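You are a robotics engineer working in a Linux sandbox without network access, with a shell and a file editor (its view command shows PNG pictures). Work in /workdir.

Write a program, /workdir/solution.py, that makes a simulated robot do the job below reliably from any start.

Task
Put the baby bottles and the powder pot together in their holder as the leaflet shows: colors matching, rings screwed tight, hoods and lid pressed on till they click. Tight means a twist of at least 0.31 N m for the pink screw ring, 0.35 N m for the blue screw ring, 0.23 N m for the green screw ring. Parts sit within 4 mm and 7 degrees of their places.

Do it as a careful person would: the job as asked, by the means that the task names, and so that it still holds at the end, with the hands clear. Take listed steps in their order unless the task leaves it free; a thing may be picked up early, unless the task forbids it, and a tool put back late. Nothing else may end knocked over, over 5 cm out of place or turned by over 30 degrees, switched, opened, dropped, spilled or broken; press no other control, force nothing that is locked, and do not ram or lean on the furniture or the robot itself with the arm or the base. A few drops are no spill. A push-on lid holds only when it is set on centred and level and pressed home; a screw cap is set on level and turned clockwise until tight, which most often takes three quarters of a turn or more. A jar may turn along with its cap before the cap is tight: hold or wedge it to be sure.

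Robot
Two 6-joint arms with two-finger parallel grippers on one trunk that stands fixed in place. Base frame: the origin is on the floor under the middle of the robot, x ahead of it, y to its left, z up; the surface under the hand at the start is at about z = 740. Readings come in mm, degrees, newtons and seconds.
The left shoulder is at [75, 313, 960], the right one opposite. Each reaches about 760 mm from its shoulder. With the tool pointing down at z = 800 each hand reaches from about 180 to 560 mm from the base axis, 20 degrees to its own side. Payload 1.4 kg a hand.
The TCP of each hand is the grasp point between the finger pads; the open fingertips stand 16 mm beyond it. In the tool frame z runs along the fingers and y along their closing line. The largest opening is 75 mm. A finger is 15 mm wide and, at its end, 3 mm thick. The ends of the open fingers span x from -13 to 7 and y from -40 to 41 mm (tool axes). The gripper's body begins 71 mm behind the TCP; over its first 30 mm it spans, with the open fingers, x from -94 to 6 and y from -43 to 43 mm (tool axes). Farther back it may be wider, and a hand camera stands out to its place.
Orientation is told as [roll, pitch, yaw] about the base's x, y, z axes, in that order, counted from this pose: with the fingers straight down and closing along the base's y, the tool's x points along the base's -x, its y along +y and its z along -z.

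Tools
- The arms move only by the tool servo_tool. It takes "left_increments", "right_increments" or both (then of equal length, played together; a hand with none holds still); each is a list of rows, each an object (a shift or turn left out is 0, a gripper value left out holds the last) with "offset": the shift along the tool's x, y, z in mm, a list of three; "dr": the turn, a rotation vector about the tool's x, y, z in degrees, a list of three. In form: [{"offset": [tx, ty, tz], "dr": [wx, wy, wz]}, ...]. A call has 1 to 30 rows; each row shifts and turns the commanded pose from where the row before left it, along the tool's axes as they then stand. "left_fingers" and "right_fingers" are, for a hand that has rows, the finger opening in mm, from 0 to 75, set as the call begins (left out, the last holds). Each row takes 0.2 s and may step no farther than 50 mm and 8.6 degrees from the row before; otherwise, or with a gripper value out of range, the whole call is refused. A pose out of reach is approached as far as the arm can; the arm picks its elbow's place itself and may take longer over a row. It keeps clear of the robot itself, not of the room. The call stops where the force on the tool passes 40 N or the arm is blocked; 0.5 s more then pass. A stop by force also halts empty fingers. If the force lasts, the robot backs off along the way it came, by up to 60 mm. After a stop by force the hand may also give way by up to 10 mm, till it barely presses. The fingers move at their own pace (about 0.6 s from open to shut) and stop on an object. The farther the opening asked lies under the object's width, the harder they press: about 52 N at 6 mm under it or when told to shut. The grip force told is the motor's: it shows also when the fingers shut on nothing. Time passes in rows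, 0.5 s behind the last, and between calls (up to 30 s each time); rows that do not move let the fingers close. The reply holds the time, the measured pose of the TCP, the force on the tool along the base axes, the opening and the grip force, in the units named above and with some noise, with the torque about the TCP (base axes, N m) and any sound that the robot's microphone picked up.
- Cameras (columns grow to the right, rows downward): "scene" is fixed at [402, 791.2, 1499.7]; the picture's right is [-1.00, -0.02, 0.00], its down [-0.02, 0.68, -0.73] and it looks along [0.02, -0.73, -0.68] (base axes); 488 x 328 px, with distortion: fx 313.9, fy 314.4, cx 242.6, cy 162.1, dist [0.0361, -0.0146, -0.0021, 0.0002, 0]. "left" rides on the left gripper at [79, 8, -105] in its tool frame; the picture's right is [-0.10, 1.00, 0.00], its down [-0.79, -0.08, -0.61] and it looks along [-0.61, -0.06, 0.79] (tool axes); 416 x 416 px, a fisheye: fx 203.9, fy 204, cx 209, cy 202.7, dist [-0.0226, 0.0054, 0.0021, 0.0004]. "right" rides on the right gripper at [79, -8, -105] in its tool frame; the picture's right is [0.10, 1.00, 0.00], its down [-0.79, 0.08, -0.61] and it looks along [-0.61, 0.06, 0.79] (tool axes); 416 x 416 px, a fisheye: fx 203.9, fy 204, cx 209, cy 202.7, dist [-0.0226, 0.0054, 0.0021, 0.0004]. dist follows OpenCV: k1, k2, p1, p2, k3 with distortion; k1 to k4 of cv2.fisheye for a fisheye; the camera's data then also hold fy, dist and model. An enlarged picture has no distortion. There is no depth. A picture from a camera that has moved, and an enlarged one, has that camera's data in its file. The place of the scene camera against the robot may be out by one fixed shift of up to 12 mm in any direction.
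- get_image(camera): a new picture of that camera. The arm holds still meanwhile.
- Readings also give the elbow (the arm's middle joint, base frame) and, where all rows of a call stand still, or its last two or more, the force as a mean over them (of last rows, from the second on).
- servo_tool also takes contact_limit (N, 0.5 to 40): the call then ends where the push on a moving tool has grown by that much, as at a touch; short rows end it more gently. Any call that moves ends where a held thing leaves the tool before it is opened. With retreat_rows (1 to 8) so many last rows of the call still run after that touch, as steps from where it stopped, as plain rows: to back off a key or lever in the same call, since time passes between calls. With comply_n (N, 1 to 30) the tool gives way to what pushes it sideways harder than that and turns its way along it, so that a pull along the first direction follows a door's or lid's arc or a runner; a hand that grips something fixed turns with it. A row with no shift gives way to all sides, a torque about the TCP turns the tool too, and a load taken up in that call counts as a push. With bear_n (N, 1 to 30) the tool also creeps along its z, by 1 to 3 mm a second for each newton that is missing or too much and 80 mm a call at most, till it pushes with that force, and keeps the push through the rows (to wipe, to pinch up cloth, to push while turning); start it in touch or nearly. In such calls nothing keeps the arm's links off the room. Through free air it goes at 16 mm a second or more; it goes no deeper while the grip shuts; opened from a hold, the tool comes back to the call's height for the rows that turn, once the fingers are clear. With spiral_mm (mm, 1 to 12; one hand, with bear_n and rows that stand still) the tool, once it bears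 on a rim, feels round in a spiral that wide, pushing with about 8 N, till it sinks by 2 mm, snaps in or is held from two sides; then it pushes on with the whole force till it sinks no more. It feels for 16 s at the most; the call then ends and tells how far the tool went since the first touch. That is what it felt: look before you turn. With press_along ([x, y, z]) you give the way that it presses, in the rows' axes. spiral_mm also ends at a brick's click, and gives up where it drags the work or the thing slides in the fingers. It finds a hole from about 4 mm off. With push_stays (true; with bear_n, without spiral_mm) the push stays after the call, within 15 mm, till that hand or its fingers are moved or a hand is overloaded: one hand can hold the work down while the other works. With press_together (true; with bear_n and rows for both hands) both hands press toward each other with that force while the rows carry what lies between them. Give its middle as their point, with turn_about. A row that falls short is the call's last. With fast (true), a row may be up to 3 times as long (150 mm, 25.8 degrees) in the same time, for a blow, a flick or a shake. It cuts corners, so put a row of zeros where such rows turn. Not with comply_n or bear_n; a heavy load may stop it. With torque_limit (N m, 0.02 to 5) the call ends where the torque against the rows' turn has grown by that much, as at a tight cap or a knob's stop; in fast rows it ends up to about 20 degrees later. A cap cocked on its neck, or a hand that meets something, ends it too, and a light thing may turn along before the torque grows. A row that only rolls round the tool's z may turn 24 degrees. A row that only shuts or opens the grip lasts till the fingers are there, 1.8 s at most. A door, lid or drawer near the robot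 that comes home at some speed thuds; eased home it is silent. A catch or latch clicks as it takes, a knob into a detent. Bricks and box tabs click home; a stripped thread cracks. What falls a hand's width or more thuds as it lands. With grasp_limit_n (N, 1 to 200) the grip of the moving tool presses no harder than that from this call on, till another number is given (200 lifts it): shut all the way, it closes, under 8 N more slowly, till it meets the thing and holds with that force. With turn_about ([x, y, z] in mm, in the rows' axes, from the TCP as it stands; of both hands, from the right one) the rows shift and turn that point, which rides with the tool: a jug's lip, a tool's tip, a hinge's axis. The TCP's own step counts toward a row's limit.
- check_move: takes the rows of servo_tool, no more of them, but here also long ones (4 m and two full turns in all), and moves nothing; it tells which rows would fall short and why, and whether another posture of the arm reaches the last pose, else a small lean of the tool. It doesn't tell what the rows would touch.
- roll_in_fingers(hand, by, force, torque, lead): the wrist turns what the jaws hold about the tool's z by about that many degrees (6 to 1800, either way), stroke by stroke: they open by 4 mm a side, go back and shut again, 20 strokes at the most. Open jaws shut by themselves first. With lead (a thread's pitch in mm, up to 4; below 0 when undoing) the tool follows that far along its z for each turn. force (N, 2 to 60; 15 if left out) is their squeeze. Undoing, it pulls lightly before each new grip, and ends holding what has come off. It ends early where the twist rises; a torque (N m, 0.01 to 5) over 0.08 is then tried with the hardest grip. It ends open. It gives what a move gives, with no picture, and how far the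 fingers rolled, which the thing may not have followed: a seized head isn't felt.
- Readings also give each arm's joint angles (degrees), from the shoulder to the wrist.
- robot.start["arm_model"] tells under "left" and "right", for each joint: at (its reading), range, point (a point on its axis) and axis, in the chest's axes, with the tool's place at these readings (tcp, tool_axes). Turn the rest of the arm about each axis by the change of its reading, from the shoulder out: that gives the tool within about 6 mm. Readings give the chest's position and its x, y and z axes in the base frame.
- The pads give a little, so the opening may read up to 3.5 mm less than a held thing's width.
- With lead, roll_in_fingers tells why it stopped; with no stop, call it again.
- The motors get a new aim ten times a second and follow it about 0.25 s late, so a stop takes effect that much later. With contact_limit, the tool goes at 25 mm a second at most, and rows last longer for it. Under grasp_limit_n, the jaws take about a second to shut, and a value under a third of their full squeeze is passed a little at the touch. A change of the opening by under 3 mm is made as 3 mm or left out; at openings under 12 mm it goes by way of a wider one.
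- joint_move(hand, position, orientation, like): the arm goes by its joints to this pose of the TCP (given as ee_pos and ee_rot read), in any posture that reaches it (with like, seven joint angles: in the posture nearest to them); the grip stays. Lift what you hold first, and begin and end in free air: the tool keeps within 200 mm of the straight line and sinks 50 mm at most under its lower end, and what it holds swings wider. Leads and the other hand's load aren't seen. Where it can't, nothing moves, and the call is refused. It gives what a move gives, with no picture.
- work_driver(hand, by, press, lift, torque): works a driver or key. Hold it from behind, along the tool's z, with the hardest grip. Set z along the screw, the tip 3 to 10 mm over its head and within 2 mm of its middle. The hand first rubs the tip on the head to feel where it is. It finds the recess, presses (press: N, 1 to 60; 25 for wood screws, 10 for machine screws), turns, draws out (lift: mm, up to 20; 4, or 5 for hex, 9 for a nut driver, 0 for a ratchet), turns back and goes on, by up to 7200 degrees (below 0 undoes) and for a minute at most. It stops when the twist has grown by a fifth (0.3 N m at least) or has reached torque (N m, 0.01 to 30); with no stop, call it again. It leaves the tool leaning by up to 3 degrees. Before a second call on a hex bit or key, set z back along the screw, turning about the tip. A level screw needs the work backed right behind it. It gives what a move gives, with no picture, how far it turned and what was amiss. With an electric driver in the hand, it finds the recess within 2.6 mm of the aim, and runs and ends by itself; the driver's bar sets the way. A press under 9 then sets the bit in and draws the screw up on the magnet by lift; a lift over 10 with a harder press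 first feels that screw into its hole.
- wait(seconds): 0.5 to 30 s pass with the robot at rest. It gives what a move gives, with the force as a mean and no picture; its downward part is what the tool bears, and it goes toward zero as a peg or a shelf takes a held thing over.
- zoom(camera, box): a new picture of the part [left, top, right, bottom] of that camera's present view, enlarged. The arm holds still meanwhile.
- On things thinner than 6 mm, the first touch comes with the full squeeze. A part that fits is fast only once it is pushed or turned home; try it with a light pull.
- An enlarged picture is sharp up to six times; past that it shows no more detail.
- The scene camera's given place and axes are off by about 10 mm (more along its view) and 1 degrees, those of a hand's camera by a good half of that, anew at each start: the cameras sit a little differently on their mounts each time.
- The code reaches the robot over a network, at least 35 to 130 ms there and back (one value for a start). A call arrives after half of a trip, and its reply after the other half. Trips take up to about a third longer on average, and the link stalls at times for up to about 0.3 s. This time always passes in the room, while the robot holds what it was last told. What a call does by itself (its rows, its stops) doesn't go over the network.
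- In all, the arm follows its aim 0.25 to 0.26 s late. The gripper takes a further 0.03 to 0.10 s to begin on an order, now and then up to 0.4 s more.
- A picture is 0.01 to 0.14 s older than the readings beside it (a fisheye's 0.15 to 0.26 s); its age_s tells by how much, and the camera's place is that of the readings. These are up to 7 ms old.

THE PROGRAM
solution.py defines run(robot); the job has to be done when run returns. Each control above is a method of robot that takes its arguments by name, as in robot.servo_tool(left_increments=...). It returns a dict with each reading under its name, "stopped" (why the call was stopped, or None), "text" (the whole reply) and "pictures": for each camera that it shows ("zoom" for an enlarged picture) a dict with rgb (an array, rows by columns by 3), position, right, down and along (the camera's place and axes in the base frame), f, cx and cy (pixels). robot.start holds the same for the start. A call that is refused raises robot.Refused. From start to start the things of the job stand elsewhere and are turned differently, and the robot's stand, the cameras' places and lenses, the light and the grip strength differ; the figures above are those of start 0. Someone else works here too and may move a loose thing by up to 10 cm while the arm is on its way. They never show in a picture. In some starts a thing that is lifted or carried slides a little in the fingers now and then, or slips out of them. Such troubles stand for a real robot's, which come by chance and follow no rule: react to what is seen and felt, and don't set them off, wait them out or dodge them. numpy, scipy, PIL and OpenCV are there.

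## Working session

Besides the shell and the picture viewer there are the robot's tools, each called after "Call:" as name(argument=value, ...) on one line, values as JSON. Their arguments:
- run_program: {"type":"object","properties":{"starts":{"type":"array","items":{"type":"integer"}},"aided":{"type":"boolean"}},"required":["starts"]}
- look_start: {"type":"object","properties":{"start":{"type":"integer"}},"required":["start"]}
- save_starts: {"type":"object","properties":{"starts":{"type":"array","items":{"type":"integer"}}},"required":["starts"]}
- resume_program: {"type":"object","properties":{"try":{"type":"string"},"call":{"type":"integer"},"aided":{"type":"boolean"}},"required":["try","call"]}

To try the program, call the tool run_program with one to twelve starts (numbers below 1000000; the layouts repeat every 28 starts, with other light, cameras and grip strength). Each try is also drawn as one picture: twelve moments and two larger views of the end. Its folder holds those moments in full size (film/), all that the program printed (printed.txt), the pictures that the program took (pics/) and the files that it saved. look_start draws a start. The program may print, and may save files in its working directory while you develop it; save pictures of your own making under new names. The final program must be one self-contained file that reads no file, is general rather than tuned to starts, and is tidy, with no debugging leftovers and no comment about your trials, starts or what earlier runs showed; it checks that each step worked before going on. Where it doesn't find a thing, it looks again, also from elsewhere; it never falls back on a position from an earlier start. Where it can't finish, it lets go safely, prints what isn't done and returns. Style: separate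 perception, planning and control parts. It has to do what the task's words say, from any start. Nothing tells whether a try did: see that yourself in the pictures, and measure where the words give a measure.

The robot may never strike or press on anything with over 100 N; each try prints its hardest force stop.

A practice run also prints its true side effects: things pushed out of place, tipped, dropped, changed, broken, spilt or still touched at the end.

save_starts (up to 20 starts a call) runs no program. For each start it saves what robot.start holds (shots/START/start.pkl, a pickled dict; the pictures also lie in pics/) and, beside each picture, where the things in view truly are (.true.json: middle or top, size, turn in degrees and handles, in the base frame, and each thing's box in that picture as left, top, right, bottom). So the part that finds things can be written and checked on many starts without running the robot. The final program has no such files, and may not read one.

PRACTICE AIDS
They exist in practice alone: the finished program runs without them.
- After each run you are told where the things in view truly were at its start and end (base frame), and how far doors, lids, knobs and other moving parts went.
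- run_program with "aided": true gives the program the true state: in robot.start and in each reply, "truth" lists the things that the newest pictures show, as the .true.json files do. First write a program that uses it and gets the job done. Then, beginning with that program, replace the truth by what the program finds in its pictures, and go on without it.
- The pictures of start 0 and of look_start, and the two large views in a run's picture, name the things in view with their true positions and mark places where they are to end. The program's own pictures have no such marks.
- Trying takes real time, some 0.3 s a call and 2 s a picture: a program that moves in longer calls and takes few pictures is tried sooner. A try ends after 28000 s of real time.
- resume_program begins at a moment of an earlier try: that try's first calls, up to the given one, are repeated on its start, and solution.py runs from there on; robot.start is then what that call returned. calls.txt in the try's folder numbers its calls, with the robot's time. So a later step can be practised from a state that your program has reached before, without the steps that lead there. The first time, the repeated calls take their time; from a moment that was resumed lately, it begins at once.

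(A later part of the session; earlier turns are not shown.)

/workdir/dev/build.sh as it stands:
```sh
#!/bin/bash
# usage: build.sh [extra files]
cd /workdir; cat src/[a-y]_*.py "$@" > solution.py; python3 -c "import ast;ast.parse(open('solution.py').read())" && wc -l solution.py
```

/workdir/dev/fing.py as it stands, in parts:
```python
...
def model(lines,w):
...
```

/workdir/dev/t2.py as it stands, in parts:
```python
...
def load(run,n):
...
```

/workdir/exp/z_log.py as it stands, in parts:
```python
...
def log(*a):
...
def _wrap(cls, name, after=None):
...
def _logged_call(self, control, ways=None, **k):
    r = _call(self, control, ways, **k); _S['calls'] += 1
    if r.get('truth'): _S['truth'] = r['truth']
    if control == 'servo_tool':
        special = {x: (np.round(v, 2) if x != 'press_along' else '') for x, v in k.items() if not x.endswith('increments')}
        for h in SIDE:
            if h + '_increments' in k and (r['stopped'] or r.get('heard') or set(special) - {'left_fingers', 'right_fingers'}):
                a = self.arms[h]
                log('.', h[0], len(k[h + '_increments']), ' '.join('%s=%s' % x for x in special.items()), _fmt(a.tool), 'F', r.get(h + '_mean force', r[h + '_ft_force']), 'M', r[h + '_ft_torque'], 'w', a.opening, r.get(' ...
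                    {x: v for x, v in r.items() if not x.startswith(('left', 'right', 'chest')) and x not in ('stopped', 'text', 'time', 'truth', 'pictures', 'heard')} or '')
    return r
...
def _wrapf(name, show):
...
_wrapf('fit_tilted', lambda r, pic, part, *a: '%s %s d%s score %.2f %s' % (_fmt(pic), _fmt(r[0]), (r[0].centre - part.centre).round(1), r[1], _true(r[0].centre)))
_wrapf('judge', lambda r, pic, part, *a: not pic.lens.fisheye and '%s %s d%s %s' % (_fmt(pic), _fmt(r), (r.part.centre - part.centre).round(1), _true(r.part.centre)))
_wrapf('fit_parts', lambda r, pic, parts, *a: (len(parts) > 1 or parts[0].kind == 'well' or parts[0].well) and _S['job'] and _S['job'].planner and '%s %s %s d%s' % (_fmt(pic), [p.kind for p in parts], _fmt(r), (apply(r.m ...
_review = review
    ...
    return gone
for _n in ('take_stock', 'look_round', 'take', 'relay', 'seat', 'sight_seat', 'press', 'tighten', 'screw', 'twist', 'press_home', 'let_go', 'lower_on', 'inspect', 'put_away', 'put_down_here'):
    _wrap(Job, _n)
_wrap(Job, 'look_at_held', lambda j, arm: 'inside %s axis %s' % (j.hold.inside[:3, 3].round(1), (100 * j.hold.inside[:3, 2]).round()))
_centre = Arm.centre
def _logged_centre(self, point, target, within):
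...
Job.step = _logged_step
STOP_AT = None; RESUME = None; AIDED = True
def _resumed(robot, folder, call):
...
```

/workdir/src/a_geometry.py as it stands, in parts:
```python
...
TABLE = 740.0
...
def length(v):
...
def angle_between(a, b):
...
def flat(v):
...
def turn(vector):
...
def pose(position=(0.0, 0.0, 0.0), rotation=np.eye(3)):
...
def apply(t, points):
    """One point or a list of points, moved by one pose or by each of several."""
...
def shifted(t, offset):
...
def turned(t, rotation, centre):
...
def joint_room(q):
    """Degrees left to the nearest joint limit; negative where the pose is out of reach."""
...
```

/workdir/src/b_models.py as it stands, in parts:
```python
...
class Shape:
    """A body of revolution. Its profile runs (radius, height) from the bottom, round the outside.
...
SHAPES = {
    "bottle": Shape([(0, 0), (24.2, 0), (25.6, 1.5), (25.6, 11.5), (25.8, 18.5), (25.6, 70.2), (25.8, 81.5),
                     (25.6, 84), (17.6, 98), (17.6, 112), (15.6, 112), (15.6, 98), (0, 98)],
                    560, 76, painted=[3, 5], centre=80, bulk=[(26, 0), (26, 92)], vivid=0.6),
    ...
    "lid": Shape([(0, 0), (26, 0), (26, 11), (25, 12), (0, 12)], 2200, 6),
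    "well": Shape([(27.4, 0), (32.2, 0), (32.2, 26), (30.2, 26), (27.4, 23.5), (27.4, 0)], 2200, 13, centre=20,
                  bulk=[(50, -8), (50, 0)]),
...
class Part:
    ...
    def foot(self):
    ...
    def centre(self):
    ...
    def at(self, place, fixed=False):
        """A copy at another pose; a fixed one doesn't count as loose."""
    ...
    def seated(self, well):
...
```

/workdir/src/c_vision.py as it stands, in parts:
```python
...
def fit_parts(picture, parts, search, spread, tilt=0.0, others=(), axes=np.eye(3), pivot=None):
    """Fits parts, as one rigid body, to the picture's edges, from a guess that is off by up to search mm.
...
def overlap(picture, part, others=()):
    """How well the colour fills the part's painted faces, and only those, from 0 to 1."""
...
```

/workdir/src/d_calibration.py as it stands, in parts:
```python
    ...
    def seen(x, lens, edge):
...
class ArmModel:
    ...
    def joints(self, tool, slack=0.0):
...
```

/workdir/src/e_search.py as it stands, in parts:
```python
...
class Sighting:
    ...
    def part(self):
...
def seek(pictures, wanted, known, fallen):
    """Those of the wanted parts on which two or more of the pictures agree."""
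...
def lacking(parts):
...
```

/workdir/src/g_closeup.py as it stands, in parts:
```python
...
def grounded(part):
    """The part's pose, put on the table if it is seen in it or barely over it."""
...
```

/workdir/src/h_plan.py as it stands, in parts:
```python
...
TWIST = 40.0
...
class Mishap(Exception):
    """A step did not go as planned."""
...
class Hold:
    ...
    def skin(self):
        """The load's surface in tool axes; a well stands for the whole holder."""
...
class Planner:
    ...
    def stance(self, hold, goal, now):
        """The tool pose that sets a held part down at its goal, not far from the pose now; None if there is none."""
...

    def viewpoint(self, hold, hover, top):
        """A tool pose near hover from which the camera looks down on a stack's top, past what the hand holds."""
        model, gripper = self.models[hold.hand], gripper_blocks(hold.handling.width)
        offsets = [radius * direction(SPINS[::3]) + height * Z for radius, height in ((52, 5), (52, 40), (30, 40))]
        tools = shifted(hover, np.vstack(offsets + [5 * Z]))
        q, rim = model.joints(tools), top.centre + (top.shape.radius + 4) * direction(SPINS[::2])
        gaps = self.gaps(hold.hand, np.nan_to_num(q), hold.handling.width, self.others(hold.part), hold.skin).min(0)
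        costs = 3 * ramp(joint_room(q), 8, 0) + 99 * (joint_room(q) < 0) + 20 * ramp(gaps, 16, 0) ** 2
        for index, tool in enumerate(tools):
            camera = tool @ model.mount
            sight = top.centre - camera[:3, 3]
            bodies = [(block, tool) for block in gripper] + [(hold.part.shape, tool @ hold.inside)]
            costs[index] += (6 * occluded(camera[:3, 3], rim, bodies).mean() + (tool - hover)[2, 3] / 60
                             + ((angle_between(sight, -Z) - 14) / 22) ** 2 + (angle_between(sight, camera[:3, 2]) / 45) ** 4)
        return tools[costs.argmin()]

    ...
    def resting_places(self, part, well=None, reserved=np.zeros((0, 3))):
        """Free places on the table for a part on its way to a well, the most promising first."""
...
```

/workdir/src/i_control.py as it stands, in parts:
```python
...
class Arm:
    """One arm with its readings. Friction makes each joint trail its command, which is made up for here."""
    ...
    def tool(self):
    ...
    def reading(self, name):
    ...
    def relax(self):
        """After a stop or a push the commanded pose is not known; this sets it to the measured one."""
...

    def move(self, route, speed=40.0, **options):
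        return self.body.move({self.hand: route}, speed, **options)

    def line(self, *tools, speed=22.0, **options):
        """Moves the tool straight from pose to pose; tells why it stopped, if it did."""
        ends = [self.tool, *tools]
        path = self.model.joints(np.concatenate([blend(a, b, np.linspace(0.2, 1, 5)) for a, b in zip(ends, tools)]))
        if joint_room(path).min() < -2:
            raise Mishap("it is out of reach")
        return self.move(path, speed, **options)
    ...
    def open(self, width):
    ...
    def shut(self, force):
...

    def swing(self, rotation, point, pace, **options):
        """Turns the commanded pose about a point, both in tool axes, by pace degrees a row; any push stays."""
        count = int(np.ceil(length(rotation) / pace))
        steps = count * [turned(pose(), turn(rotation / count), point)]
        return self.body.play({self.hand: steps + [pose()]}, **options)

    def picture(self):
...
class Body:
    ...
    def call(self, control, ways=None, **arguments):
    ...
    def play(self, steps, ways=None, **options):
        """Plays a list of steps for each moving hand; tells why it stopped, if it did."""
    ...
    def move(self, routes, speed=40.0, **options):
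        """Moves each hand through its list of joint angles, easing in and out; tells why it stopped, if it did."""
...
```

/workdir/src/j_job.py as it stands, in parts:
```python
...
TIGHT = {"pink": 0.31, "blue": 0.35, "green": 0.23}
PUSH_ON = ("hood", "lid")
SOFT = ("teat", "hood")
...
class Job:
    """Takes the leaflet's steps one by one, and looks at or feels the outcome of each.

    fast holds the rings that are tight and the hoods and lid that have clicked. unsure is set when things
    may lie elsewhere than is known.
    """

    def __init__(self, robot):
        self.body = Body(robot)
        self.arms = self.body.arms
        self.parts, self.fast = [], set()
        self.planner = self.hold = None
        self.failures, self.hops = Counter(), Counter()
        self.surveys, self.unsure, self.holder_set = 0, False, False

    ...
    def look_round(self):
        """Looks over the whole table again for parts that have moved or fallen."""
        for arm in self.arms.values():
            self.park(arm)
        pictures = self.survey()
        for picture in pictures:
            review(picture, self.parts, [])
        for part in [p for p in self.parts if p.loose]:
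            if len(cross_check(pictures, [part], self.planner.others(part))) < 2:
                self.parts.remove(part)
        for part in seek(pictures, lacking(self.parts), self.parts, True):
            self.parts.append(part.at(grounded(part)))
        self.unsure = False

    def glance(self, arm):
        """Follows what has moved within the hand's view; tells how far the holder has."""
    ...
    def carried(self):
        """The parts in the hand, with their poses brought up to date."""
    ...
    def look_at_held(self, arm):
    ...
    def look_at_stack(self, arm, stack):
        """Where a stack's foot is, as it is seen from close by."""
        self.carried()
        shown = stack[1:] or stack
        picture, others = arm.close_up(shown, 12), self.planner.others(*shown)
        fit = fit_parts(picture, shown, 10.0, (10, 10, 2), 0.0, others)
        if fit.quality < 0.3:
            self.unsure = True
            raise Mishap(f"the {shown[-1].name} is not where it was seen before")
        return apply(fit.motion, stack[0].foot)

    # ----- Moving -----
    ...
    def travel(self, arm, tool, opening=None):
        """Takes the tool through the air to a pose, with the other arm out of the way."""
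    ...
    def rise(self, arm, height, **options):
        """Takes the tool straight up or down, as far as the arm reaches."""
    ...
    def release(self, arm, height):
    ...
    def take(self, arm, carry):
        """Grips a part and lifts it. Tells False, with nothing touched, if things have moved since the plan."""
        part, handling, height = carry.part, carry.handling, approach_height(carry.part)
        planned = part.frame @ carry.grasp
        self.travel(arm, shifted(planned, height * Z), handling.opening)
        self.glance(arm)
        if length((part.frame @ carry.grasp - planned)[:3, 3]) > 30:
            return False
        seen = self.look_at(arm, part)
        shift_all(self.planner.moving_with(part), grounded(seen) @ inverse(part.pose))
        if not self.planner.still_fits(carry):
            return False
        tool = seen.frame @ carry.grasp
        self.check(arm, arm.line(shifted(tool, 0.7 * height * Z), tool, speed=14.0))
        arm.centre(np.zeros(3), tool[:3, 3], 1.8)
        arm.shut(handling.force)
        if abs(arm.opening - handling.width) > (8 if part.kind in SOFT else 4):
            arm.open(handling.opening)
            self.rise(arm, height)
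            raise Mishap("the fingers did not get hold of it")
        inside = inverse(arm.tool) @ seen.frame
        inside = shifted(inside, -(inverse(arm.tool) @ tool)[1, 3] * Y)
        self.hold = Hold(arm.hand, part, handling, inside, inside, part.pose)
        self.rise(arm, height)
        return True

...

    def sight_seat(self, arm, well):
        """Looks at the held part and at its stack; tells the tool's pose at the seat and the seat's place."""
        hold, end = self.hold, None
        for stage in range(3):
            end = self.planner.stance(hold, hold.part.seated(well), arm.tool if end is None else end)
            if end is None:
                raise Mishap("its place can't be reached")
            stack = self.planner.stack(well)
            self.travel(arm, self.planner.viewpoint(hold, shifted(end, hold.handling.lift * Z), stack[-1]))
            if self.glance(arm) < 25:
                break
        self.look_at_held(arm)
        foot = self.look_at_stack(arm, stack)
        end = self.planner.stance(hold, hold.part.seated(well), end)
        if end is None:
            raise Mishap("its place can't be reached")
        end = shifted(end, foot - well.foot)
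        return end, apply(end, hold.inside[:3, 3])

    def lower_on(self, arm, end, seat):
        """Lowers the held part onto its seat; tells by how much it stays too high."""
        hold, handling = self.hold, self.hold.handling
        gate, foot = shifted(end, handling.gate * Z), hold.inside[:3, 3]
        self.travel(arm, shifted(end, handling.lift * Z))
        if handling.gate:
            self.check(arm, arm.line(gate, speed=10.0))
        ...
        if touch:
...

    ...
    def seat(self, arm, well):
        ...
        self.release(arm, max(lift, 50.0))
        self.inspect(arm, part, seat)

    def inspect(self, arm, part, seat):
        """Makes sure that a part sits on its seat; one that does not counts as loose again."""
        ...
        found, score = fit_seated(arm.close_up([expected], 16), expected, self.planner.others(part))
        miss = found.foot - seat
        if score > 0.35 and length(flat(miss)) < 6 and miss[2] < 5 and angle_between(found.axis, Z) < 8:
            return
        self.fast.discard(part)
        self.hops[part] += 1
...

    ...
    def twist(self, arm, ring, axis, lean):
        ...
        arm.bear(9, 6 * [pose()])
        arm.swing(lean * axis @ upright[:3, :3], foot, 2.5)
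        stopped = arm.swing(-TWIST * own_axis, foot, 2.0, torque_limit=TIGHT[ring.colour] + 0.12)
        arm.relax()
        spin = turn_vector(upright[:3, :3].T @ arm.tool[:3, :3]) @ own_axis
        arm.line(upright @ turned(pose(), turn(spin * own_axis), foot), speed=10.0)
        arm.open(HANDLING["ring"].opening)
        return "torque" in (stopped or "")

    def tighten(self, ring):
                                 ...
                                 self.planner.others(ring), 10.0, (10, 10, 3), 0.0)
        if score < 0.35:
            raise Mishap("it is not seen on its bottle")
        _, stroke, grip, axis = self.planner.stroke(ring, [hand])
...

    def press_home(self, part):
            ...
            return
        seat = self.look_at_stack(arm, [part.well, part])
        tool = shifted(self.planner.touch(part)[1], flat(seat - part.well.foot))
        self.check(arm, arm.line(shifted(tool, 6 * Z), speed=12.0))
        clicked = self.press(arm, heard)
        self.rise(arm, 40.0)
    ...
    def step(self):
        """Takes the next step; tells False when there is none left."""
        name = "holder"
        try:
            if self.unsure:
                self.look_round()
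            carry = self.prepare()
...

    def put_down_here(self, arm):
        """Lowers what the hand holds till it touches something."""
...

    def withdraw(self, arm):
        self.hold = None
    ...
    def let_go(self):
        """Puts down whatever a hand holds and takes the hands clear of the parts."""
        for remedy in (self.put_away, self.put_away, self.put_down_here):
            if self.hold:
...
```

View /workdir/view/a.png

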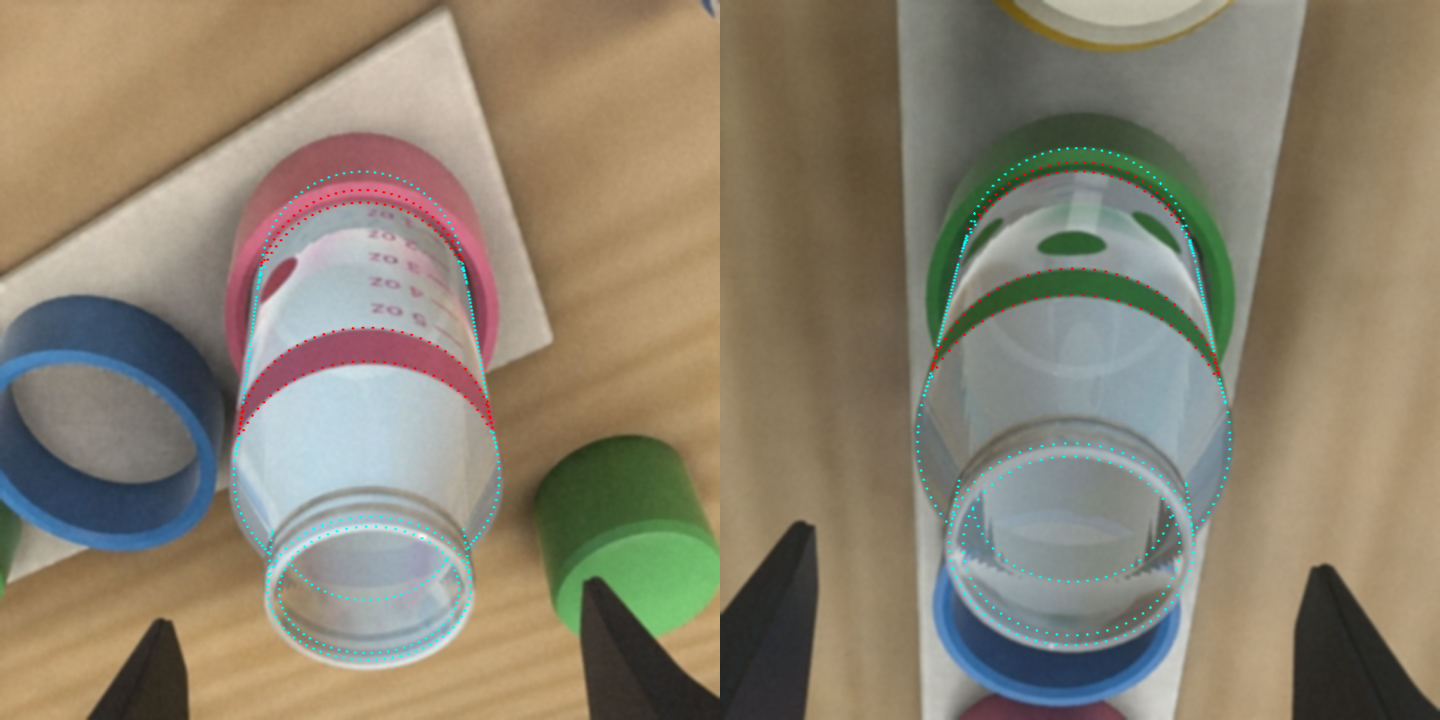

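```bash
cd /workdir; python3 - <<'E'
p='src/b_models.py'; s=open(p).read()
s=s.replace('''Shape([(0, 0), (24.2, 0), (25.6, 1.5), (25.6, 11.5), (25.8, 18.5), (25.6, 70.2), (25.8, 81.5),
                     (25.6, 84), (17.6, 98), (17.6, 112), (15.6, 112), (15.6, 98), (0, 98)],''','''Shape([(0, 0), (24.4, 0), (25.9, 1.5), (25.9, 11.5), (26.1, 18.5), (26, 70.2), (26.1, 81.7),
                     (26, 85.5), (17.9, 98), (17.9, 112), (15.9, 112), (15.9, 98), (0, 98)],''')
s=s.replace("Shape([(27.4, 0), (32.2, 0), (32.2, 26), (30.2, 26), (27.4, 23.5), (27.4, 0)]","Shape([(27.2, 0), (32, 0), (32, 26), (30, 26), (27.2, 23.5), (27.2, 0)]")
open(p,'w').write(s)

p='src/i_control.py'; s=open(p).read()
s=s.replace('''    def move(self, route, speed=40.0, **options):
        return self.body.move({self.hand: route}, speed, **options)
''','''    def move(self, route, speed=40.0, **options):
        """Follows a route; a soft part that gives way in the grip stops the arm as if lost, so it goes on then."""
        for _ in range(3):
            stopped = self.body.move({self.hand: route}, speed, **options)
            if "left the tool" not in (stopped or ""):
                break
            route = route[min(length(np.array(route) - self.q).argmin() + 1, len(route) - 1):]
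        return stopped
''')
s=s.replace('''    def swing(self, rotation, point, pace, **options):
        """Turns the commanded pose about a point, both in tool axes, by pace degrees a row; any push stays."""
        count = int(np.ceil(length(rotation) / pace))
        steps = count * [turned(pose(), turn(rotation / count), point)]
        return self.body.play({self.hand: steps + [pose()]}, **options)
''','''    def swing(self, rotation, point):
        """Turns the commanded pose slowly about a point, both in tool axes; any push stays."""
        count = int(np.ceil(length(rotation) / 2.5))
        return self.body.play({self.hand: count * [turned(pose(), turn(rotation / count), point)] + 2 * [pose()]})

    def torque(self, axis):
        """The torque on the tool about an axis through the TCP, given in tool axes."""
        return float(self.tool[:3, :3] @ axis @ self.reading("ft_torque"))
''')
open(p,'w').write(s)

p='src/j_job.py'; s=open(p).read()
s=s.replace('''        arm.swing(lean * axis @ upright[:3, :3], foot, 2.5)
        stopped = arm.swing(-TWIST * own_axis, foot, 2.0, torque_limit=TIGHT[ring.colour] + 0.12)
        arm.relax()
''','''        stopped = arm.swing(lean * axis @ upright[:3, :3], foot)
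        wanted, turned_by, torque = TIGHT[ring.colour] + TORQUE_MARGIN, 0.0, 0.0
        while torque < wanted and turned_by < TWIST and not stopped:
            step = np.clip((wanted - torque) / 0.06, 2.0, 6.0)
            stopped = arm.swing(-step * own_axis, foot)
            turned_by, torque = turned_by + step, arm.torque(own_axis)
        arm.relax()
''')
s=s.replace('''        return "torque" in (stopped or "")''','''        return torque >= wanted''')
s=s.replace('''PUSH_ON = (''','''TORQUE_MARGIN = 0.2   # for the joints' friction, which shows in the reading
PUSH_ON = (''')
s=s.replace("fit = fit_parts(picture, shown, 10.0, (10, 10, 2), 0.0, others)","fit = fit_parts(picture, shown, 10.0, (10, 10, 0.3), 0.0, others)")
s=s.replace('''        self.inspect(arm, part, seat)''','''        self.inspect(arm, part, flat(seat) + part.foot[2] * Z)''')
s=s.replace("miss[2] < 5 and","miss[2] < 7 and")
open(p,'w').write(s)
E
cat > exp/zz.py <<'E'

def yaws(job, arm, tag, colour):
    T=job.body.call('get_image',camera='scene').get('truth')
    if not T: return
    d={t['name']:t for t in T}
    r,b,H=d.get(colour+' screw ring'),d.get(colour+' baby bottle'),d.get('bottle holder')
    s = 'TRUE %s' % tag
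    if r and b: s+=' ring %s tilt %s/%s rel %s' % (r['centre'],r['tilt'],b['tilt'],(b['yaw']-r['yaw'])%360)
    elif r: s+=' ring %s tilt %s yaw %s' % (r['centre'],r['tilt'],r['yaw'])
    if H: s+=' holder %s yaw %s tilt %s' % (H['centre'],H['yaw'],H['tilt'])
    log(s)
_tw = Job.twist
def _twist(self, arm, ring, *a):
    _S['colour']=ring.colour
    if AIDED: yaws(self, arm, 'before', ring.colour)
    r = _tw(self, arm, ring, *a)
    if AIDED: yaws(self, arm, 'after', ring.colour)
    return r
Job.twist = _twist
_tq = Arm.torque
def _torque(self, axis):
    r=_tq(self, axis); log('torque %.2f'%r, 'F', self.body.reply.get(self.hand+'_mean force'), 'tilt %.1f'%angle_between(self.tool[:3,:3]@axis,Z))
    if AIDED: yaws(_S['job'], self, '', _S['colour'])
    return r
Arm.torque=_torque
E
sed -i 's/^_centre = Arm.centre/_wrap(Job, "press_home") if 0 else None\n_centre = Arm.centre/' exp/z_log.py
python3 - <<'E'
p='/workdir/exp/z_log.py'; s=open(p).read()
s=s.replace('_wrap(Job, "press_home") if 0 else None\n','')
s=s.replace("if not x.startswith(('left', 'right', 'chest'))","if not x.startswith(('left', 'right', 'chest', 'stop'))").replace("(r['stopped'] or '')[:150]","(r['stopped'] or '')[:70]")
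s=s.replace("(len(parts) > 1 or parts[0].kind == 'well' or parts[0].well) and _S['job']","not pic.lens.fisheye and (len(parts) > 1 or parts[0].kind == 'well' or a[1][2] == 0.3) and _S['job']")
s=s.replace("if x != 'press_along' else '') for x, v in k.items() if not x.endswith('increments')}",") for x, v in k.items() if not x.endswith(('increments','along'))}")
open(p,'w').write(s)
E
dev/build.sh exp/z_log.py exp/zz.py; OMP_NUM_THREADS=1 python3 dev/t14.py | cut -c1-150
```

```text
2592 solution.py
33 left view 37 bottle [ 1.8 -0.   3.3] q0.83 | bottle [ 3.1 -0.5  0.5] q0.66 | well [ 1.8 -0.2  1.2] q0.91 | well [ 2.  -0.3  0.3] q0.90 | both [1.5 
39 right view 26 bottle [0.2 1.1 2.5] q0.65 | bottle [0.8 1.5 0.1] q0.61 | well [1.1 2.  0. ] q0.92 | well [1.1 2.  0. ] q0.92 | both [0.9 1.8 1. ] q0
45 right view 25 bottle [0.2 1.7 2.4] q0.75 | bottle [0.7 2.1 0.2] q0.70 | well [ 0.2  1.9 -0.5] q0.90 | well [ 0.1  1.9 -0.2] q0.88 | both [0.2 1.8 2
51 right view 25 bottle [0.2 0.8 2.9] q0.76 | bottle [0.8 1.2 0.1] q0.72 | well [0.2 1.8 0.3] q0.91 | well [0.2 1.8 0.1] q0.90 | both [-0.   0.8  3.5]
57 right view 27 bottle [-1.   1.3  2.2] q0.71 | bottle [-0.5  1.7  0.1] q0.66 | well [-0.   2.  -0.5] q0.92 | well [-0.1  2.  -0.1] q0.92 | both [-0.
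63 right view 29 bottle [0.6 1.4 1.8] q0.82 | bottle [0.5 1.9 0.3] q0.80 | well [-0.2  2.1 -1.7] q0.80 | well [-0.2  1.8 -0.4] q0.81 | both [0.6 1.3 2
69 right view 28 bottle [ 0.  -0.2  1.3] q0.72 | bottle [ 0.3 -0.1  0.3] q0.67 | well [ 1.8  0.5 -1.9] q0.84 | well [ 1.5  0.5 -0.3] q0.83 | both [ 1.
```

Call:
run_program(starts=[20], aided=true)

```text
start 20: the program ran to its end; ended at 1492 s after 850 calls; force stops 0; side effects: none; picture: runs/031_start20/film.png
truly, at the start (base frame, mm): bottle holder middle [393.0, -203.0, 757.0], turned -89.0 degrees; pink baby bottle middle [376.0, 174.0, 796.0], turned -142.0 degrees; vent tube middle [565.0, -282.0, 752.0], turned -114.0 degrees; rubber teat middle [244.0, -109.0, 758.0], turned 109.0 degrees; blue baby bottle middle [345.0, 16.0, 796.0], turned -98.0 degrees; vent tube middle [441.0, -524.0, 756.0], turned -123.0 degrees; rubber teat middle [389.0, -434.0, 758.0], turned 12.0 degrees; green baby bottle middle [290.0, 112.0, 796.0], turned -101.0 degrees; vent tube middle [564.0, -497.0, 752.0], turned -172.0 degrees; rubber teat middle [321.0, -574.0, 758.0], turned -122.0 degrees; milk powder pot middle [515.0, -174.0, 770.0], turned 19.0 degrees; pink screw ring middle [595.0, -593.0, 751.0], turned 151.0 degrees; pink bottle hood middle [523.0, 172.0, 762.0], turned -131.0 degrees; blue screw ring middle [308.0, -444.0, 751.0], turned 37.0 degrees; blue bottle hood middle [266.0, 12.0, 762.0], turned -115.0 degrees; green screw ring middle [272.0, -333.0, 751.0], turned 86.0 degrees
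truly, at the end (base frame, mm): bottle holder middle [393.0, -203.0, 757.0], turned -89.0 degrees; pink baby bottle middle [392.0, -83.0, 804.0], turned -143.0 degrees; vent tube middle [626.0, -276.0, 752.0], turned 25.0 degrees; rubber teat middle [244.0, -109.0, 758.0], turned 109.0 degrees; blue baby bottle middle [392.0, -164.0, 804.0], turned -138.0 degrees; vent tube middle [573.0, -209.0, 755.0], turned 163.0 degrees; rubber teat middle [389.0, -434.0, 758.0], turned 12.0 degrees; green baby bottle middle [565.0, -260.0, 766.0], turned 173.0 degrees; vent tube middle [580.0, -549.0, 752.0], turned 74.0 degrees; rubber teat middle [321.0, -574.0, 758.0], turned -122.0 degrees; milk powder pot middle [396.0, -323.0, 779.0], turned 22.0 degrees; pink screw ring middle [595.0, -596.0, 751.0], turned 151.0 degrees; pink bottle hood middle [523.0, 172.0, 762.0], turned -131.0 degrees; blue screw ring middle [308.0, -444.0, 751.0], turned 37.0 degrees; blue bottle hood middle [266.0, 12.0, 762.0], turned -115.0 degrees; green screw ring middle [272.0, -333.0, 751.0], turned 86.0 degrees
teal vent: it does not sit right
teal vent: the green bottle is not where it was seen before
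put away: there is no room to put it down
put away: there is no room to put it down
teal vent: the green bottle is not where it was seen before
teal vent: the green bottle is not where it was seen before
teal vent: the green bottle is not where it was seen before
teal vent: the green bottle is not where it was seen before
teal vent: the green bottle is not where it was seen before
teal vent: the green bottle is not where it was seen before
teal vent: the green bottle is not where it was seen before
teal vent: the green bottle is not where it was seen before
teal vent: the green bottle is not where it was seen before
teal vent: the green bottle is not where it was seen before
teal vent: the green bottle is not where it was seen before
teal vent: the green bottle is not where it was seen before
teal vent: the green bottle is not where it was seen before
yellow lid: the fingers did not get hold of it
Not done: green hood, pink hood, green ring, blue ring, teal vent, pink ring, amber teat, amber teat, blue hood, amber teat, teal vent, teal vent
time 1492 calls 850 cpu 272
```

```bash
cd /workdir; awk '/take . Carry.*teal vent/{f=1} f{print}' runs/031_start20/log.txt | cut -c1-230 | head -64
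```

```text
 194.4 #126  take R Carry(right teal vent@[ 407.4 -504.3  757.4]/85 lean 42 -> seat [ 391. -244.  863.] lean -42 cost 2.8)
 198.3 #129    ~ judge pic47 Sight 0.93 teal vent@[ 412.3 -506.3  757.6]/84 d[ 4.9 -2.   0.2] [vent tube [441.0, -524.0, 756.0] yaw -123.0 tilt 88 z[730.0, 783.0]]
 200.4 #130    centre [ 0.7 -0.1  0.8] -> [ 0.7 -0.1  0.8] 0
 203.0 #131    . r 6 grasp_limit_n=22 right_fingers=0 T[ 406.4 -502.3  762.3] yaw -36 lean 42 F [-0.26, 0.19, 0.95] M [0.02, 0.01, -0.04] w 33.3   
 205.2 #132    take -> True 
 205.2 #132  seat R green well@[ 391.2 -244.4  768. ]/0
 205.2 #132    sight_seat R green well@[ 391.2 -244.4  768. ]/0
 211.1 #134      look_at_held R
 211.1 #135        ~ fit_tilted pic49 teal vent@[ 391.7 -193.8 1008.2]/3 d[ 0.3 -0.9 -0.6] score 0.68 [vent tube [394.0, -195.0, 973.0] yaw -124.0 tilt 4 z[922.0, 1025.0]]
 211.1 #135        look_at_held -> None inside [-59.7  -2.1  75.4] axis [ 64.   3. -77.]
 211.1 #136      ~ fit_parts pic50 ['bottle'] Fit q0.43 s0.95 d[-2.4  0.4  0. ]
 211.1 #136      sight_seat -> (T[ 388.4 -246.7  883.2] yaw -87 lean -40, [ 388.8 -244.   787. ]) 
 211.1 #136    lower_on R T[ 388.4 -246.7  883.2] yaw -87 lean -40 [ 388.8 -244.   787. ]
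 217.6 #138      . r 8 contact_limit=16 T[ 387.1 -244.2  884.4] yaw -87 lean -40 F [0.0, -0.5, -0.9] M [0.02, -0.03, -0.02] w 33.3   
 217.6 #138      look_at_held R
 217.6 #139        ~ fit_tilted pic51 teal vent@[ 387.6 -241.5  876.1]/1 d[ 0.  -0.  -0.1] score 0.62 [vent tube [390.0, -245.0, 841.0] yaw -123.0 tilt 7 z[789.0, 893.0]]
 217.6 #139        look_at_held -> None inside [-58.6  -2.5  76.5] axis [ 63.   3. -78.]
 217.6 #139      lower_on -> 1.12 
 220.8 #141    inspect R teal vent@[ 391.2 -244.4  863. ]/0 [ 388.8 -244.   775. ]
 220.8 #142      ~ fit_tilted pic52 teal vent@[ 391.2 -244.2  861.5]/6 d[ 2.4 -0.2 -1.5] score 0.94 [vent tube [394.0, -243.0, 825.0] yaw -124.0 tilt 0 z[775.0, 875.0]]
 220.8 #142      MISHAP it does not sit right
 220.8 #142    MISHAP it does not sit right
 220.8 #142  let_go
 220.8 #142  === step, cpu 46
 220.8 #142  take R Carry(right teal vent@[ 393.6 -244.6  861.5]/6 lean 5 -> seat [ 391. -244.  863.] lean 5 cost 1.4)
 225.5 #145    ~ judge pic54 Sight 0.98 teal vent@[ 391.9 -243.8  860.9]/6 d[-1.7  0.9 -0.5] [vent tube [394.0, -243.0, 825.0] yaw -124.0 tilt 0 z[775.0, 875.0]]
 228.5 #146    centre [-0.5  0.8 -1.6] -> [-0.5  0.8 -1.6] 0
 231.3 #147    . r 6 grasp_limit_n=22 right_fingers=0 T[ 390.5 -244.9  868.9] yaw 9 lean 5 F [-0.84, -0.06, 0.94] M [0.0, -0.01, 0.04] w 34.9   
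 233.6 #148    take -> True 
 233.6 #148  seat R green well@[ 391.3 -245.2  768. ]/0
 233.6 #148    sight_seat R green well@[ 391.3 -245.2  768. ]/0
 234.8 #150      look_at_held R
 234.8 #151        ~ fit_tilted pic56 teal vent@[ 418.7 -288.4  977.1]/1 d[0.9 0.5 1.1] score 0.53 [vent tube [421.0, -288.0, 940.0] yaw -124.0 tilt 0 z[890.0, 990.0]]
 234.8 #151        ~ fit_tilted pic56 teal vent@[ 418.6 -288.4  977.1]/1 d[0.8 0.5 1.1] score 0.53 [vent tube [421.0, -288.0, 940.0] yaw -124.0 tilt 0 z[890.0, 990.0]]
 234.8 #151        ~ fit_tilted pic56 teal vent@[ 418.8 -288.4  977.1]/2 d[1.  0.5 0.9] score 0.52 [vent tube [421.0, -288.0, 940.0] yaw -124.0 tilt 0 z[890.0, 990.0]]
 234.8 #151        ~ fit_tilted pic56 teal vent@[ 417.2 -288.8  978. ]/8 d[-0.6  0.   2.2] score 0.39 [vent tube [421.0, -288.0, 940.0] yaw -124.0 tilt 0 z[890.0, 990.0]]
 234.8 #151        ~ fit_tilted pic56 teal vent@[ 417.5 -289.   982.2]/28 d[-0.2 -0.1  5.8] score 0.50 [vent tube [421.0, -288.0, 940.0] yaw -124.0 tilt 0 z[890.0, 990.0]]
 234.8 #151        ~ fit_tilted pic56 teal vent@[ 415.5 -289.1  974.9]/23 d[-2.2 -0.2 -0.7] score 0.48 [vent tube [421.0, -288.0, 940.0] yaw -124.0 tilt 0 z[890.0, 990.0]]
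 234.8 #151        look_at_held -> None inside [ 3.8  0.1 95. ] axis [  -6.    0. -100.]
 234.8 #152      ~ fit_parts pic57 ['bottle'] Fit q0.09 s0.81 d[-1.   0.2  0. ]
 234.8 #152      MISHAP the green bottle is not where it was seen before
 234.8 #152    MISHAP the green bottle is not where it was seen before
 234.8 #152  let_go
 234.8 #152    put_away R
 234.8 #152      MISHAP there is no room to put it down
 234.8 #152    put_away R
 234.8 #152      MISHAP there is no room to put it down
 234.8 #152    put_down_here R
 256.0 #153      . r 9 contact_limit=8 T[ 414.9 -290.8  930.3] yaw 9 lean 5 F [-3.1, -0.6, -0.4] M [-0.01, -0.06, 0.04] w 34.9  stopped in row 5 (right hand): the force on the tool changed by as muc 
 257.9 #155      . r 2 right_fingers=48.0 T[ 415.  -290.8  930.5] yaw 9 lean 5 F [0.05, 0.09, -0.06] M [-0.01, 0.01, -0.03] w 48.0 thud  
 259.5 #156  === step, cpu 65
 259.5 #156  look_round
 300.9 #187    ~ review pic61 moved [] gone ['teal vent']
 300.9 #187    ~ review pic65 moved [] gone ['teal vent']
 300.9 #187    ~ review pic67 moved ['teal vent [79. 23. -2.]'] gone []
 300.9 #187    ~ review pic69 moved [] gone ['teal vent']
 300.9 #187    ~ review pic73 moved [] gone ['teal vent']
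 300.9 #187    ~ review pic75 moved [] gone ['teal vent']
 300.9 #187    ~ review pic77 moved [] gone ['teal vent']
 300.9 #187  take R Carry(right teal vent@[ 547.2 -462.5  758.6]/80 lean 38 -> seat [ 392. -245.  863.] lean -42 cost 2.7)
 317.8 #191    ~ judge pic79 Sight 0.91 teal vent@[ 552.1 -467.7  757.7]/78 d[-0.2  0.3 -0. ] [vent tube [564.0, -497.0, 752.0] yaw -172.0 tilt 81 z[719.0, 784.0]]
 320.1 #192    centre [ 1.8 -0.2  0.4] -> [ 1.8 -0.2  0.4] 0
 322.8 #193    . r 6 grasp_limit_n=22 right_fingers=0 T[ 549.1 -462.7  764. ] yaw -70 lean 35 F [-1.44, 0.33, 0.3] M [-0.03, -0.01, -0.02] w 33.3   
 324.4 #194    take -> True 
```

```bash
cd /workdir; ls -la --time-style=full-iso runs/031_start20 | awk '{print $7,$9}' | sort | sed -n '1,3p;$p' | cut -c1-60; ls -la --time-style=full-iso solution.py | awk '{print $7}'; ls -la --time-style=full-iso runs/030_start20 | awk '{print $7,$9}' | sort | sed -n '1,3p;$p'| cut -c1-60; grep -n "lid" runs/031_start20/log.txt | cut -c1-220 | head; grep -A6 "take . Carry.*lid" runs/031_start20/log.txt | cut -c1-200 | head -8; OMP_NUM_THREADS=1 python3 dev/lk.py 031_start20 50 56 57
```

```text
 
00:00:00.000000000 calls.txt
00:00:00.000000000 film.png
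18:13:30.189792731 .
17:50:53.569743147
 
00:00:00.000000000 calls.txt
00:00:00.000000000 film.png
17:51:08.001743675 ..
385:1420.7 #808  take R Carry(right yellow lid@[468.8  80.8 746. ]/0 lean 20 -> seat [ 392. -325.  806.] lean 20 cost 2.3)
386:1434.5 #812    ~ judge pic404 Sight 0.93 yellow lid@[468.3  81.9 747.8]/0 d[-0.5  1.1  1.8] [pink bottle hood [523.0, 172.0, 762.0] yaw -131.0 tilt 0 z[740.0, 785.0]]
392:1446.5 #820  take R Carry(right yellow lid@[468.3  81.9 746. ]/0 lean 20 -> seat [ 392. -325.  806.] lean 20 cost 2.3)
393:1447.8 #822    ~ review pic405 moved ['yellow lid [19. 16. -0.]'] gone []
394:1447.8 #823    ~ judge pic406 Sight 0.91 yellow lid@[488.4  99.4 750.5]/0 d[1.5 1.8 4.5] [pink bottle hood [523.0, 172.0, 762.0] yaw -131.0 tilt 0 z[740.0, 785.0]]
397:1447.8 #823  take R Carry(right yellow lid@[488.4  99.4 750.5]/0 lean 25 -> seat [ 392. -325.  806.] lean 25 cost 3.5)
398:1454.9 #826    ~ judge pic408 Sight 0.97 yellow lid@[487.5  98.4 748.7]/0 d[-0.9 -1.1 -1.8] [pink bottle hood [523.0, 172.0, 762.0] yaw -131.0 tilt 0 z[740.0, 785.0]]
406:1469.1 #835        ~ fit_tilted pic410 yellow lid@[ 432.3 -299.4  845. ]/1 d[-0.8 -0.4 -0.1] score 0.89 [milk powder pot [394.0, -323.0, 778.0] yaw 20.0 tilt 0 z[748.0, 809.0]]
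419:1488.7 #848    inspect R yellow lid@[ 394.  -322.7  806. ]/0 [ 392.3 -322.4  800. ]
420:1488.7 #849      ~ fit_tilted pic412 yellow lid@[ 394.3 -323.   807.6]/2 d[ 2.  -0.5  1.6] score 0.97 [milk powder pot [396.0, -323.0, 779.0] yaw 22.0 tilt 0 z[748.0, 809.0]]
1420.7 #808  take R Carry(right yellow lid@[468.8  80.8 746. ]/0 lean 20 -> seat [ 392. -325.  806.] lean 20 cost 2.3)
1434.5 #812    ~ judge pic404 Sight 0.93 yellow lid@[468.3  81.9 747.8]/0 d[-0.5  1.1  1.8] [pink bottle hood [523.0, 172.0, 762.0] yaw -131.0 tilt 0 z[740.0, 785.0]]
1440.6 #816    centre [-9.4 -0.7 -6.9] -> [10.9 12.2  2.4] 3
1442.8 #817    . r 6 grasp_limit_n=59 right_fingers=0 T[457.1  71.1 759.4] yaw 39 lean 16 F [-1.43, -1.5, 0.54] M [-0.02, -0.03, 0.04] w 0.0   
1445.7 #819    MISHAP the fingers did not get hold of it
1445.7 #819  let_go
1446.5 #820  === step, cpu 265
1446.5 #820  take R Carry(right yellow lid@[468.3  81.9 746. ]/0 lean 20 -> seat [ 392. -325.  806.] lean 20 cost 2.3)
```

View /workdir/view/a.png

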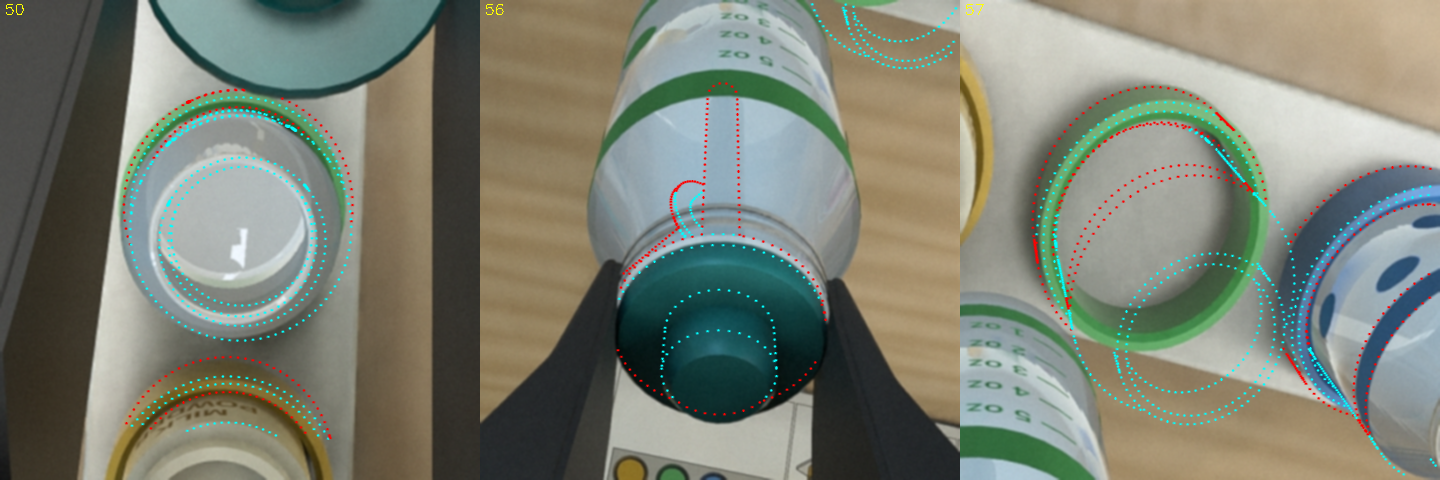

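```bash
cd /workdir; sed -n '809,820p' runs/031_start20/calls.txt | cut -c1-200; python3 - <<'E'
import pickle,glob,numpy as np
np.set_printoptions(precision=2,suppress=True)
fs=sorted(glob.glob('/workdir/runs/031_start20/state_*.pkl'),key=lambda f:int(f.split('_')[-1][:-4]))
for f in fs[::3]+fs[-4:]:
    a=pickle.load(open(f,'rb'))['arms']['right']; print(f.split('_')[-1],a['droop'],a['trail'],a['q'].round())
E
```

```text
809 1430.5 s servo_tool
810 1434.5 s servo_tool
811 1434.5 s get_image
812 1434.7 s zoom
813 1436.5 s servo_tool
814 1437.9 s servo_tool
815 1439.3 s servo_tool
816 1440.6 s servo_tool
817 1442.8 s servo_tool
818 1444.2 s servo_tool
819 1445.7 s servo_tool
820 1446.5 s servo_tool
39.pkl [ 0.02 -0.09  0.13 -0.15  0.02  0.08] [0.33 0.68 0.44 0.44 0.39 0.51] [-10.  -8. 107.  73.  91. -60.]
103.pkl [-0.09 -0.09 -0.14 -0.03 -0.05 -0.11] [0.21 0.82 0.41 0.57 0.35 0.46] [ 14.  20. 105.  52.  85. -65.]
156.pkl [-0.02 -0.18 -0.07 -0.02  0.04 -0.05] [0.21 0.75 0.42 0.51 0.46 0.41] [ 2. 24. 72. 78. 90. -8.]
299.pkl [-0.11  0.03 -0.27 -0.02 -0.05 -0.34] [0.16 0.94 0.55 0.67 0.37 0.45] [-13.  40.  79.  33. 123.  48.]
440.pkl [-0.35 -0.12 -0.06 -0.21 -0.03 -0.5 ] [0.19 0.92 0.43 0.42 0.4  0.37] [-14.  40.  81.  28. 123.  41.]
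586.pkl [-0.34 -0.42  0.35 -0.33 -0.26 -0.22] [0.23 0.9  0.38 0.56 0.42 0.29] [-14.  36.  91.  15. 122.  34.]
728.pkl [-0.69 -0.29  0.29 -0.27 -0.44 -0.37] [0.15 0.91 0.56 0.76 0.39 0.46] [-21.  33.  92.  14. 104.  14.]
823.pkl [-0.41 -0.88  1.01 -0.7  -0.24 -0.63] [0.38 0.77 0.36 0.67 0.33 0.67] [43. 69. 39. 51. 91.  3.]
777.pkl [-0.71 -0.21  0.31 -0.49 -0.38 -0.5 ] [0.17 0.88 0.4  0.64 0.4  0.24] [-23.  35.  88.  16.  97.   7.]
820.pkl [-0.49 -0.76  1.02 -0.82 -0.25 -0.6 ] [0.31 0.65 0.37 0.79 0.31 0.7 ] [42. 74. 20. 66. 88.  3.]
823.pkl [-0.41 -0.88  1.01 -0.7  -0.24 -0.63] [0.38 0.77 0.36 0.67 0.33 0.67] [43. 69. 39. 51. 91.  3.]
849.pkl [-0.31 -0.62  0.4   0.01 -0.32 -0.54] [0.38 0.83 0.49 0.5  0.42 0.59] [ -8.   8. 123.  30.  73. -45.]
```

```bash
cd /workdir; python3 - <<'E'
p='src/j_job.py'; s=open(p).read()
s=s.replace('''        miss = found.foot - seat
        if score > 0.35 and length(flat(miss)) < 6 and miss[2] < 7 and angle_between(found.axis, Z) < 8:
            return
''','''        miss = (found.centre - expected.centre) / (2.0 if part.kind == "vent" else 1.0)
        askew = angle_between(found.axis, Z) > (16 if part.kind == "vent" else 8)
        if score > 0.35 and length(flat(miss)) < 6 and miss[2] < 7 and not askew:
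            return
''')
s=s.replace('''        for part in seek(pictures, lacking(self.parts), self.parts, True):
            self.parts.append(part.at(grounded(part)))
        self.unsure = False
''','''        known = [part for part in self.parts if part not in self.doubted]
        for part in seek(pictures, lacking(known), known, True):
            if part not in known and any(length(flat(p.centre - part.centre)) < 20 for p in self.doubted):
                continue
            if (part.kind, part.colour) not in lacking(self.parts):
                self.parts.remove(next(p for p in self.doubted if p.name == part.name and p in self.parts))
            self.parts.append(part.at(grounded(part)))
        self.unsure, self.doubted = False, []
'''.replace("part not in known and ",""))
s=s.replace('''        self.parts, self.fast = [], set()
''','''        self.parts, self.doubted, self.fast = [], [], set()
''')
s=s.replace('''    may lie elsewhere than is known.
''','''    may lie elsewhere than is known; doubted are parts that may no longer be on their stacks.
''')
s=s.replace('''        """Where a stack's foot is, as it is seen from close by."""''','''        """Where a stack's foot is, as it is seen from close by; None if it is not seen."""''')
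s=s.replace('''        if fit.quality < 0.3:
            self.unsure = True
            raise Mishap(f"the {shown[-1].name} is not where it was seen before")
        return apply(fit.motion, stack[0].foot)
''','''        top = shown[-1].at(fit.motion @ shown[-1].pose)
        there = top.kind in ("well", "bottle") or overlap(picture, top, others) > 0.3
        return apply(fit.motion, stack[0].foot) if fit.quality > 0.25 and there else None

    def doubt(self, stack):
        self.unsure, self.doubted = True, stack[1:]
        return Mishap(f"the {stack[-1].name} is not where it was seen before")
''')
a=s.index("    def sight_seat("); b=s.index("    def lower_on(")
s=s[:a]+'''    def seat_stance(self, arm, well):
        end = self.planner.stance(self.hold, self.hold.part.seated(well), arm.tool)
        if end is None:
            raise Mishap("its place can't be reached")
        return end

    def sight_seat(self, arm, well):
        """Looks at the held part and at its stack; tells the tool's pose at the seat and the seat's place."""
        hold, stack, tried = self.hold, self.planner.stack(well), []
        for _ in range(4):
            hover = shifted(self.seat_stance(arm, well), hold.handling.lift * Z)
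            tried.append(self.planner.viewpoint(hold, hover, stack[-1], tried))
            self.travel(arm, tried[-1])
            if self.glance(arm) > 25:
                continue
            self.look_at_held(arm)
            foot = self.look_at_stack(arm, stack)
            if foot is not None:
                end = shifted(self.seat_stance(arm, well), foot - well.foot)
                return end, apply(end, hold.inside[:3, 3])
        raise self.doubt(stack)

'''+s[b:]
s=s.replace('''        seat = self.look_at_stack(arm, [part.well, part])
''','''        seat = self.look_at_stack(arm, [part.well, part])
        if seat is None:
            raise self.doubt([part.well, part])
''')
s=s.replace('''        if score < 0.35:
            raise Mishap("it is not seen on its bottle")''','''        if score < 0.35:
            raise self.doubt(self.planner.stack(ring.well))''')
s=s.replace('''        arm.centre(np.zeros(3), tool[:3, 3], 1.8)
        arm.shut(handling.force)''','''        if length((arm.tool - tool)[:3, 3]) > 7:
            raise Mishap("the hand does not get to it")
        arm.centre(np.zeros(3), tool[:3, 3], 1.8)
        arm.shut(handling.force)''')
s=s.replace('''        name = "holder"
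        try:''','''        name = "holder"
        for arm in self.arms.values():
            arm.command = None
        try:''')
a=s.index("    def put_down_here("); b=s.index("    def withdraw(")
s=s[:a]+'''    def put_aside(self, arm):
        """Takes what the hand holds, as it hangs there, over a free place and lowers it."""
        self.carried()
        for ways in itertools.islice(self.planner.resting_places(self.hold.part), 40):
            tool = shifted(arm.tool, flat(ways[0].centre - self.hold.part.centre)) if ways else None
            if ways and joint_room(arm.model.joints(tool)) > 5:
                self.travel(arm, tool)
                break
        self.put_down_here(arm)

    def put_down_here(self, arm):
        """Lowers what the hand holds till it touches something."""
        self.rise(arm, TABLE - min(part.skin[:, 2].min() for part in self.carried()), contact_limit=8)
        self.unsure = True
        self.release(arm, 60.0)

'''+s[b:]
s=s.replace("(self.put_away, self.put_away, self.put_down_here)","(self.put_away, self.put_aside, self.put_down_here)")
open(p,'w').write(s)

p='src/h_plan.py'; s=open(p).read()
s=s.replace('''    def viewpoint(self, hold, hover, top):
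        """A tool pose near hover from which the camera looks down on a stack's top, past what the hand holds."""''','''    def viewpoint(self, hold, hover, top, tried):
        """A new tool pose near hover from which the camera looks down on a stack's top, past what the hand holds."""''')
s=s.replace('''        for index, tool in enumerate(tools):
            camera = tool @ model.mount''','''        costs += sum(2.0 * (length((tools - tool)[:, :3, 3]) < 40) for tool in tried)
        for index, tool in enumerate(tools):
            camera = tool @ model.mount''')
open(p,'w').write(s)
p='exp/z_log.py'; s=open(p).read()
s=s.replace("'put_away', ","'put_away', 'put_aside', ")
s=s.replace("_wrapf('judge'","_wrapf('overlap', lambda r, pic, part, *a: part.well is not None and not pic.lens.fisheye and _S['job'].hold is not None and '%s %.2f' % (part.kind, r))\n_wrapf('judge'")
s=s.replace("STOP_AT = None;","STOP_AT = lambda job: sum(job.failures.values()) > 7;")
open(p,'w').write(s)
E
dev/build.sh exp/z_log.py exp/zz.py
```

```text
2621 solution.py
```

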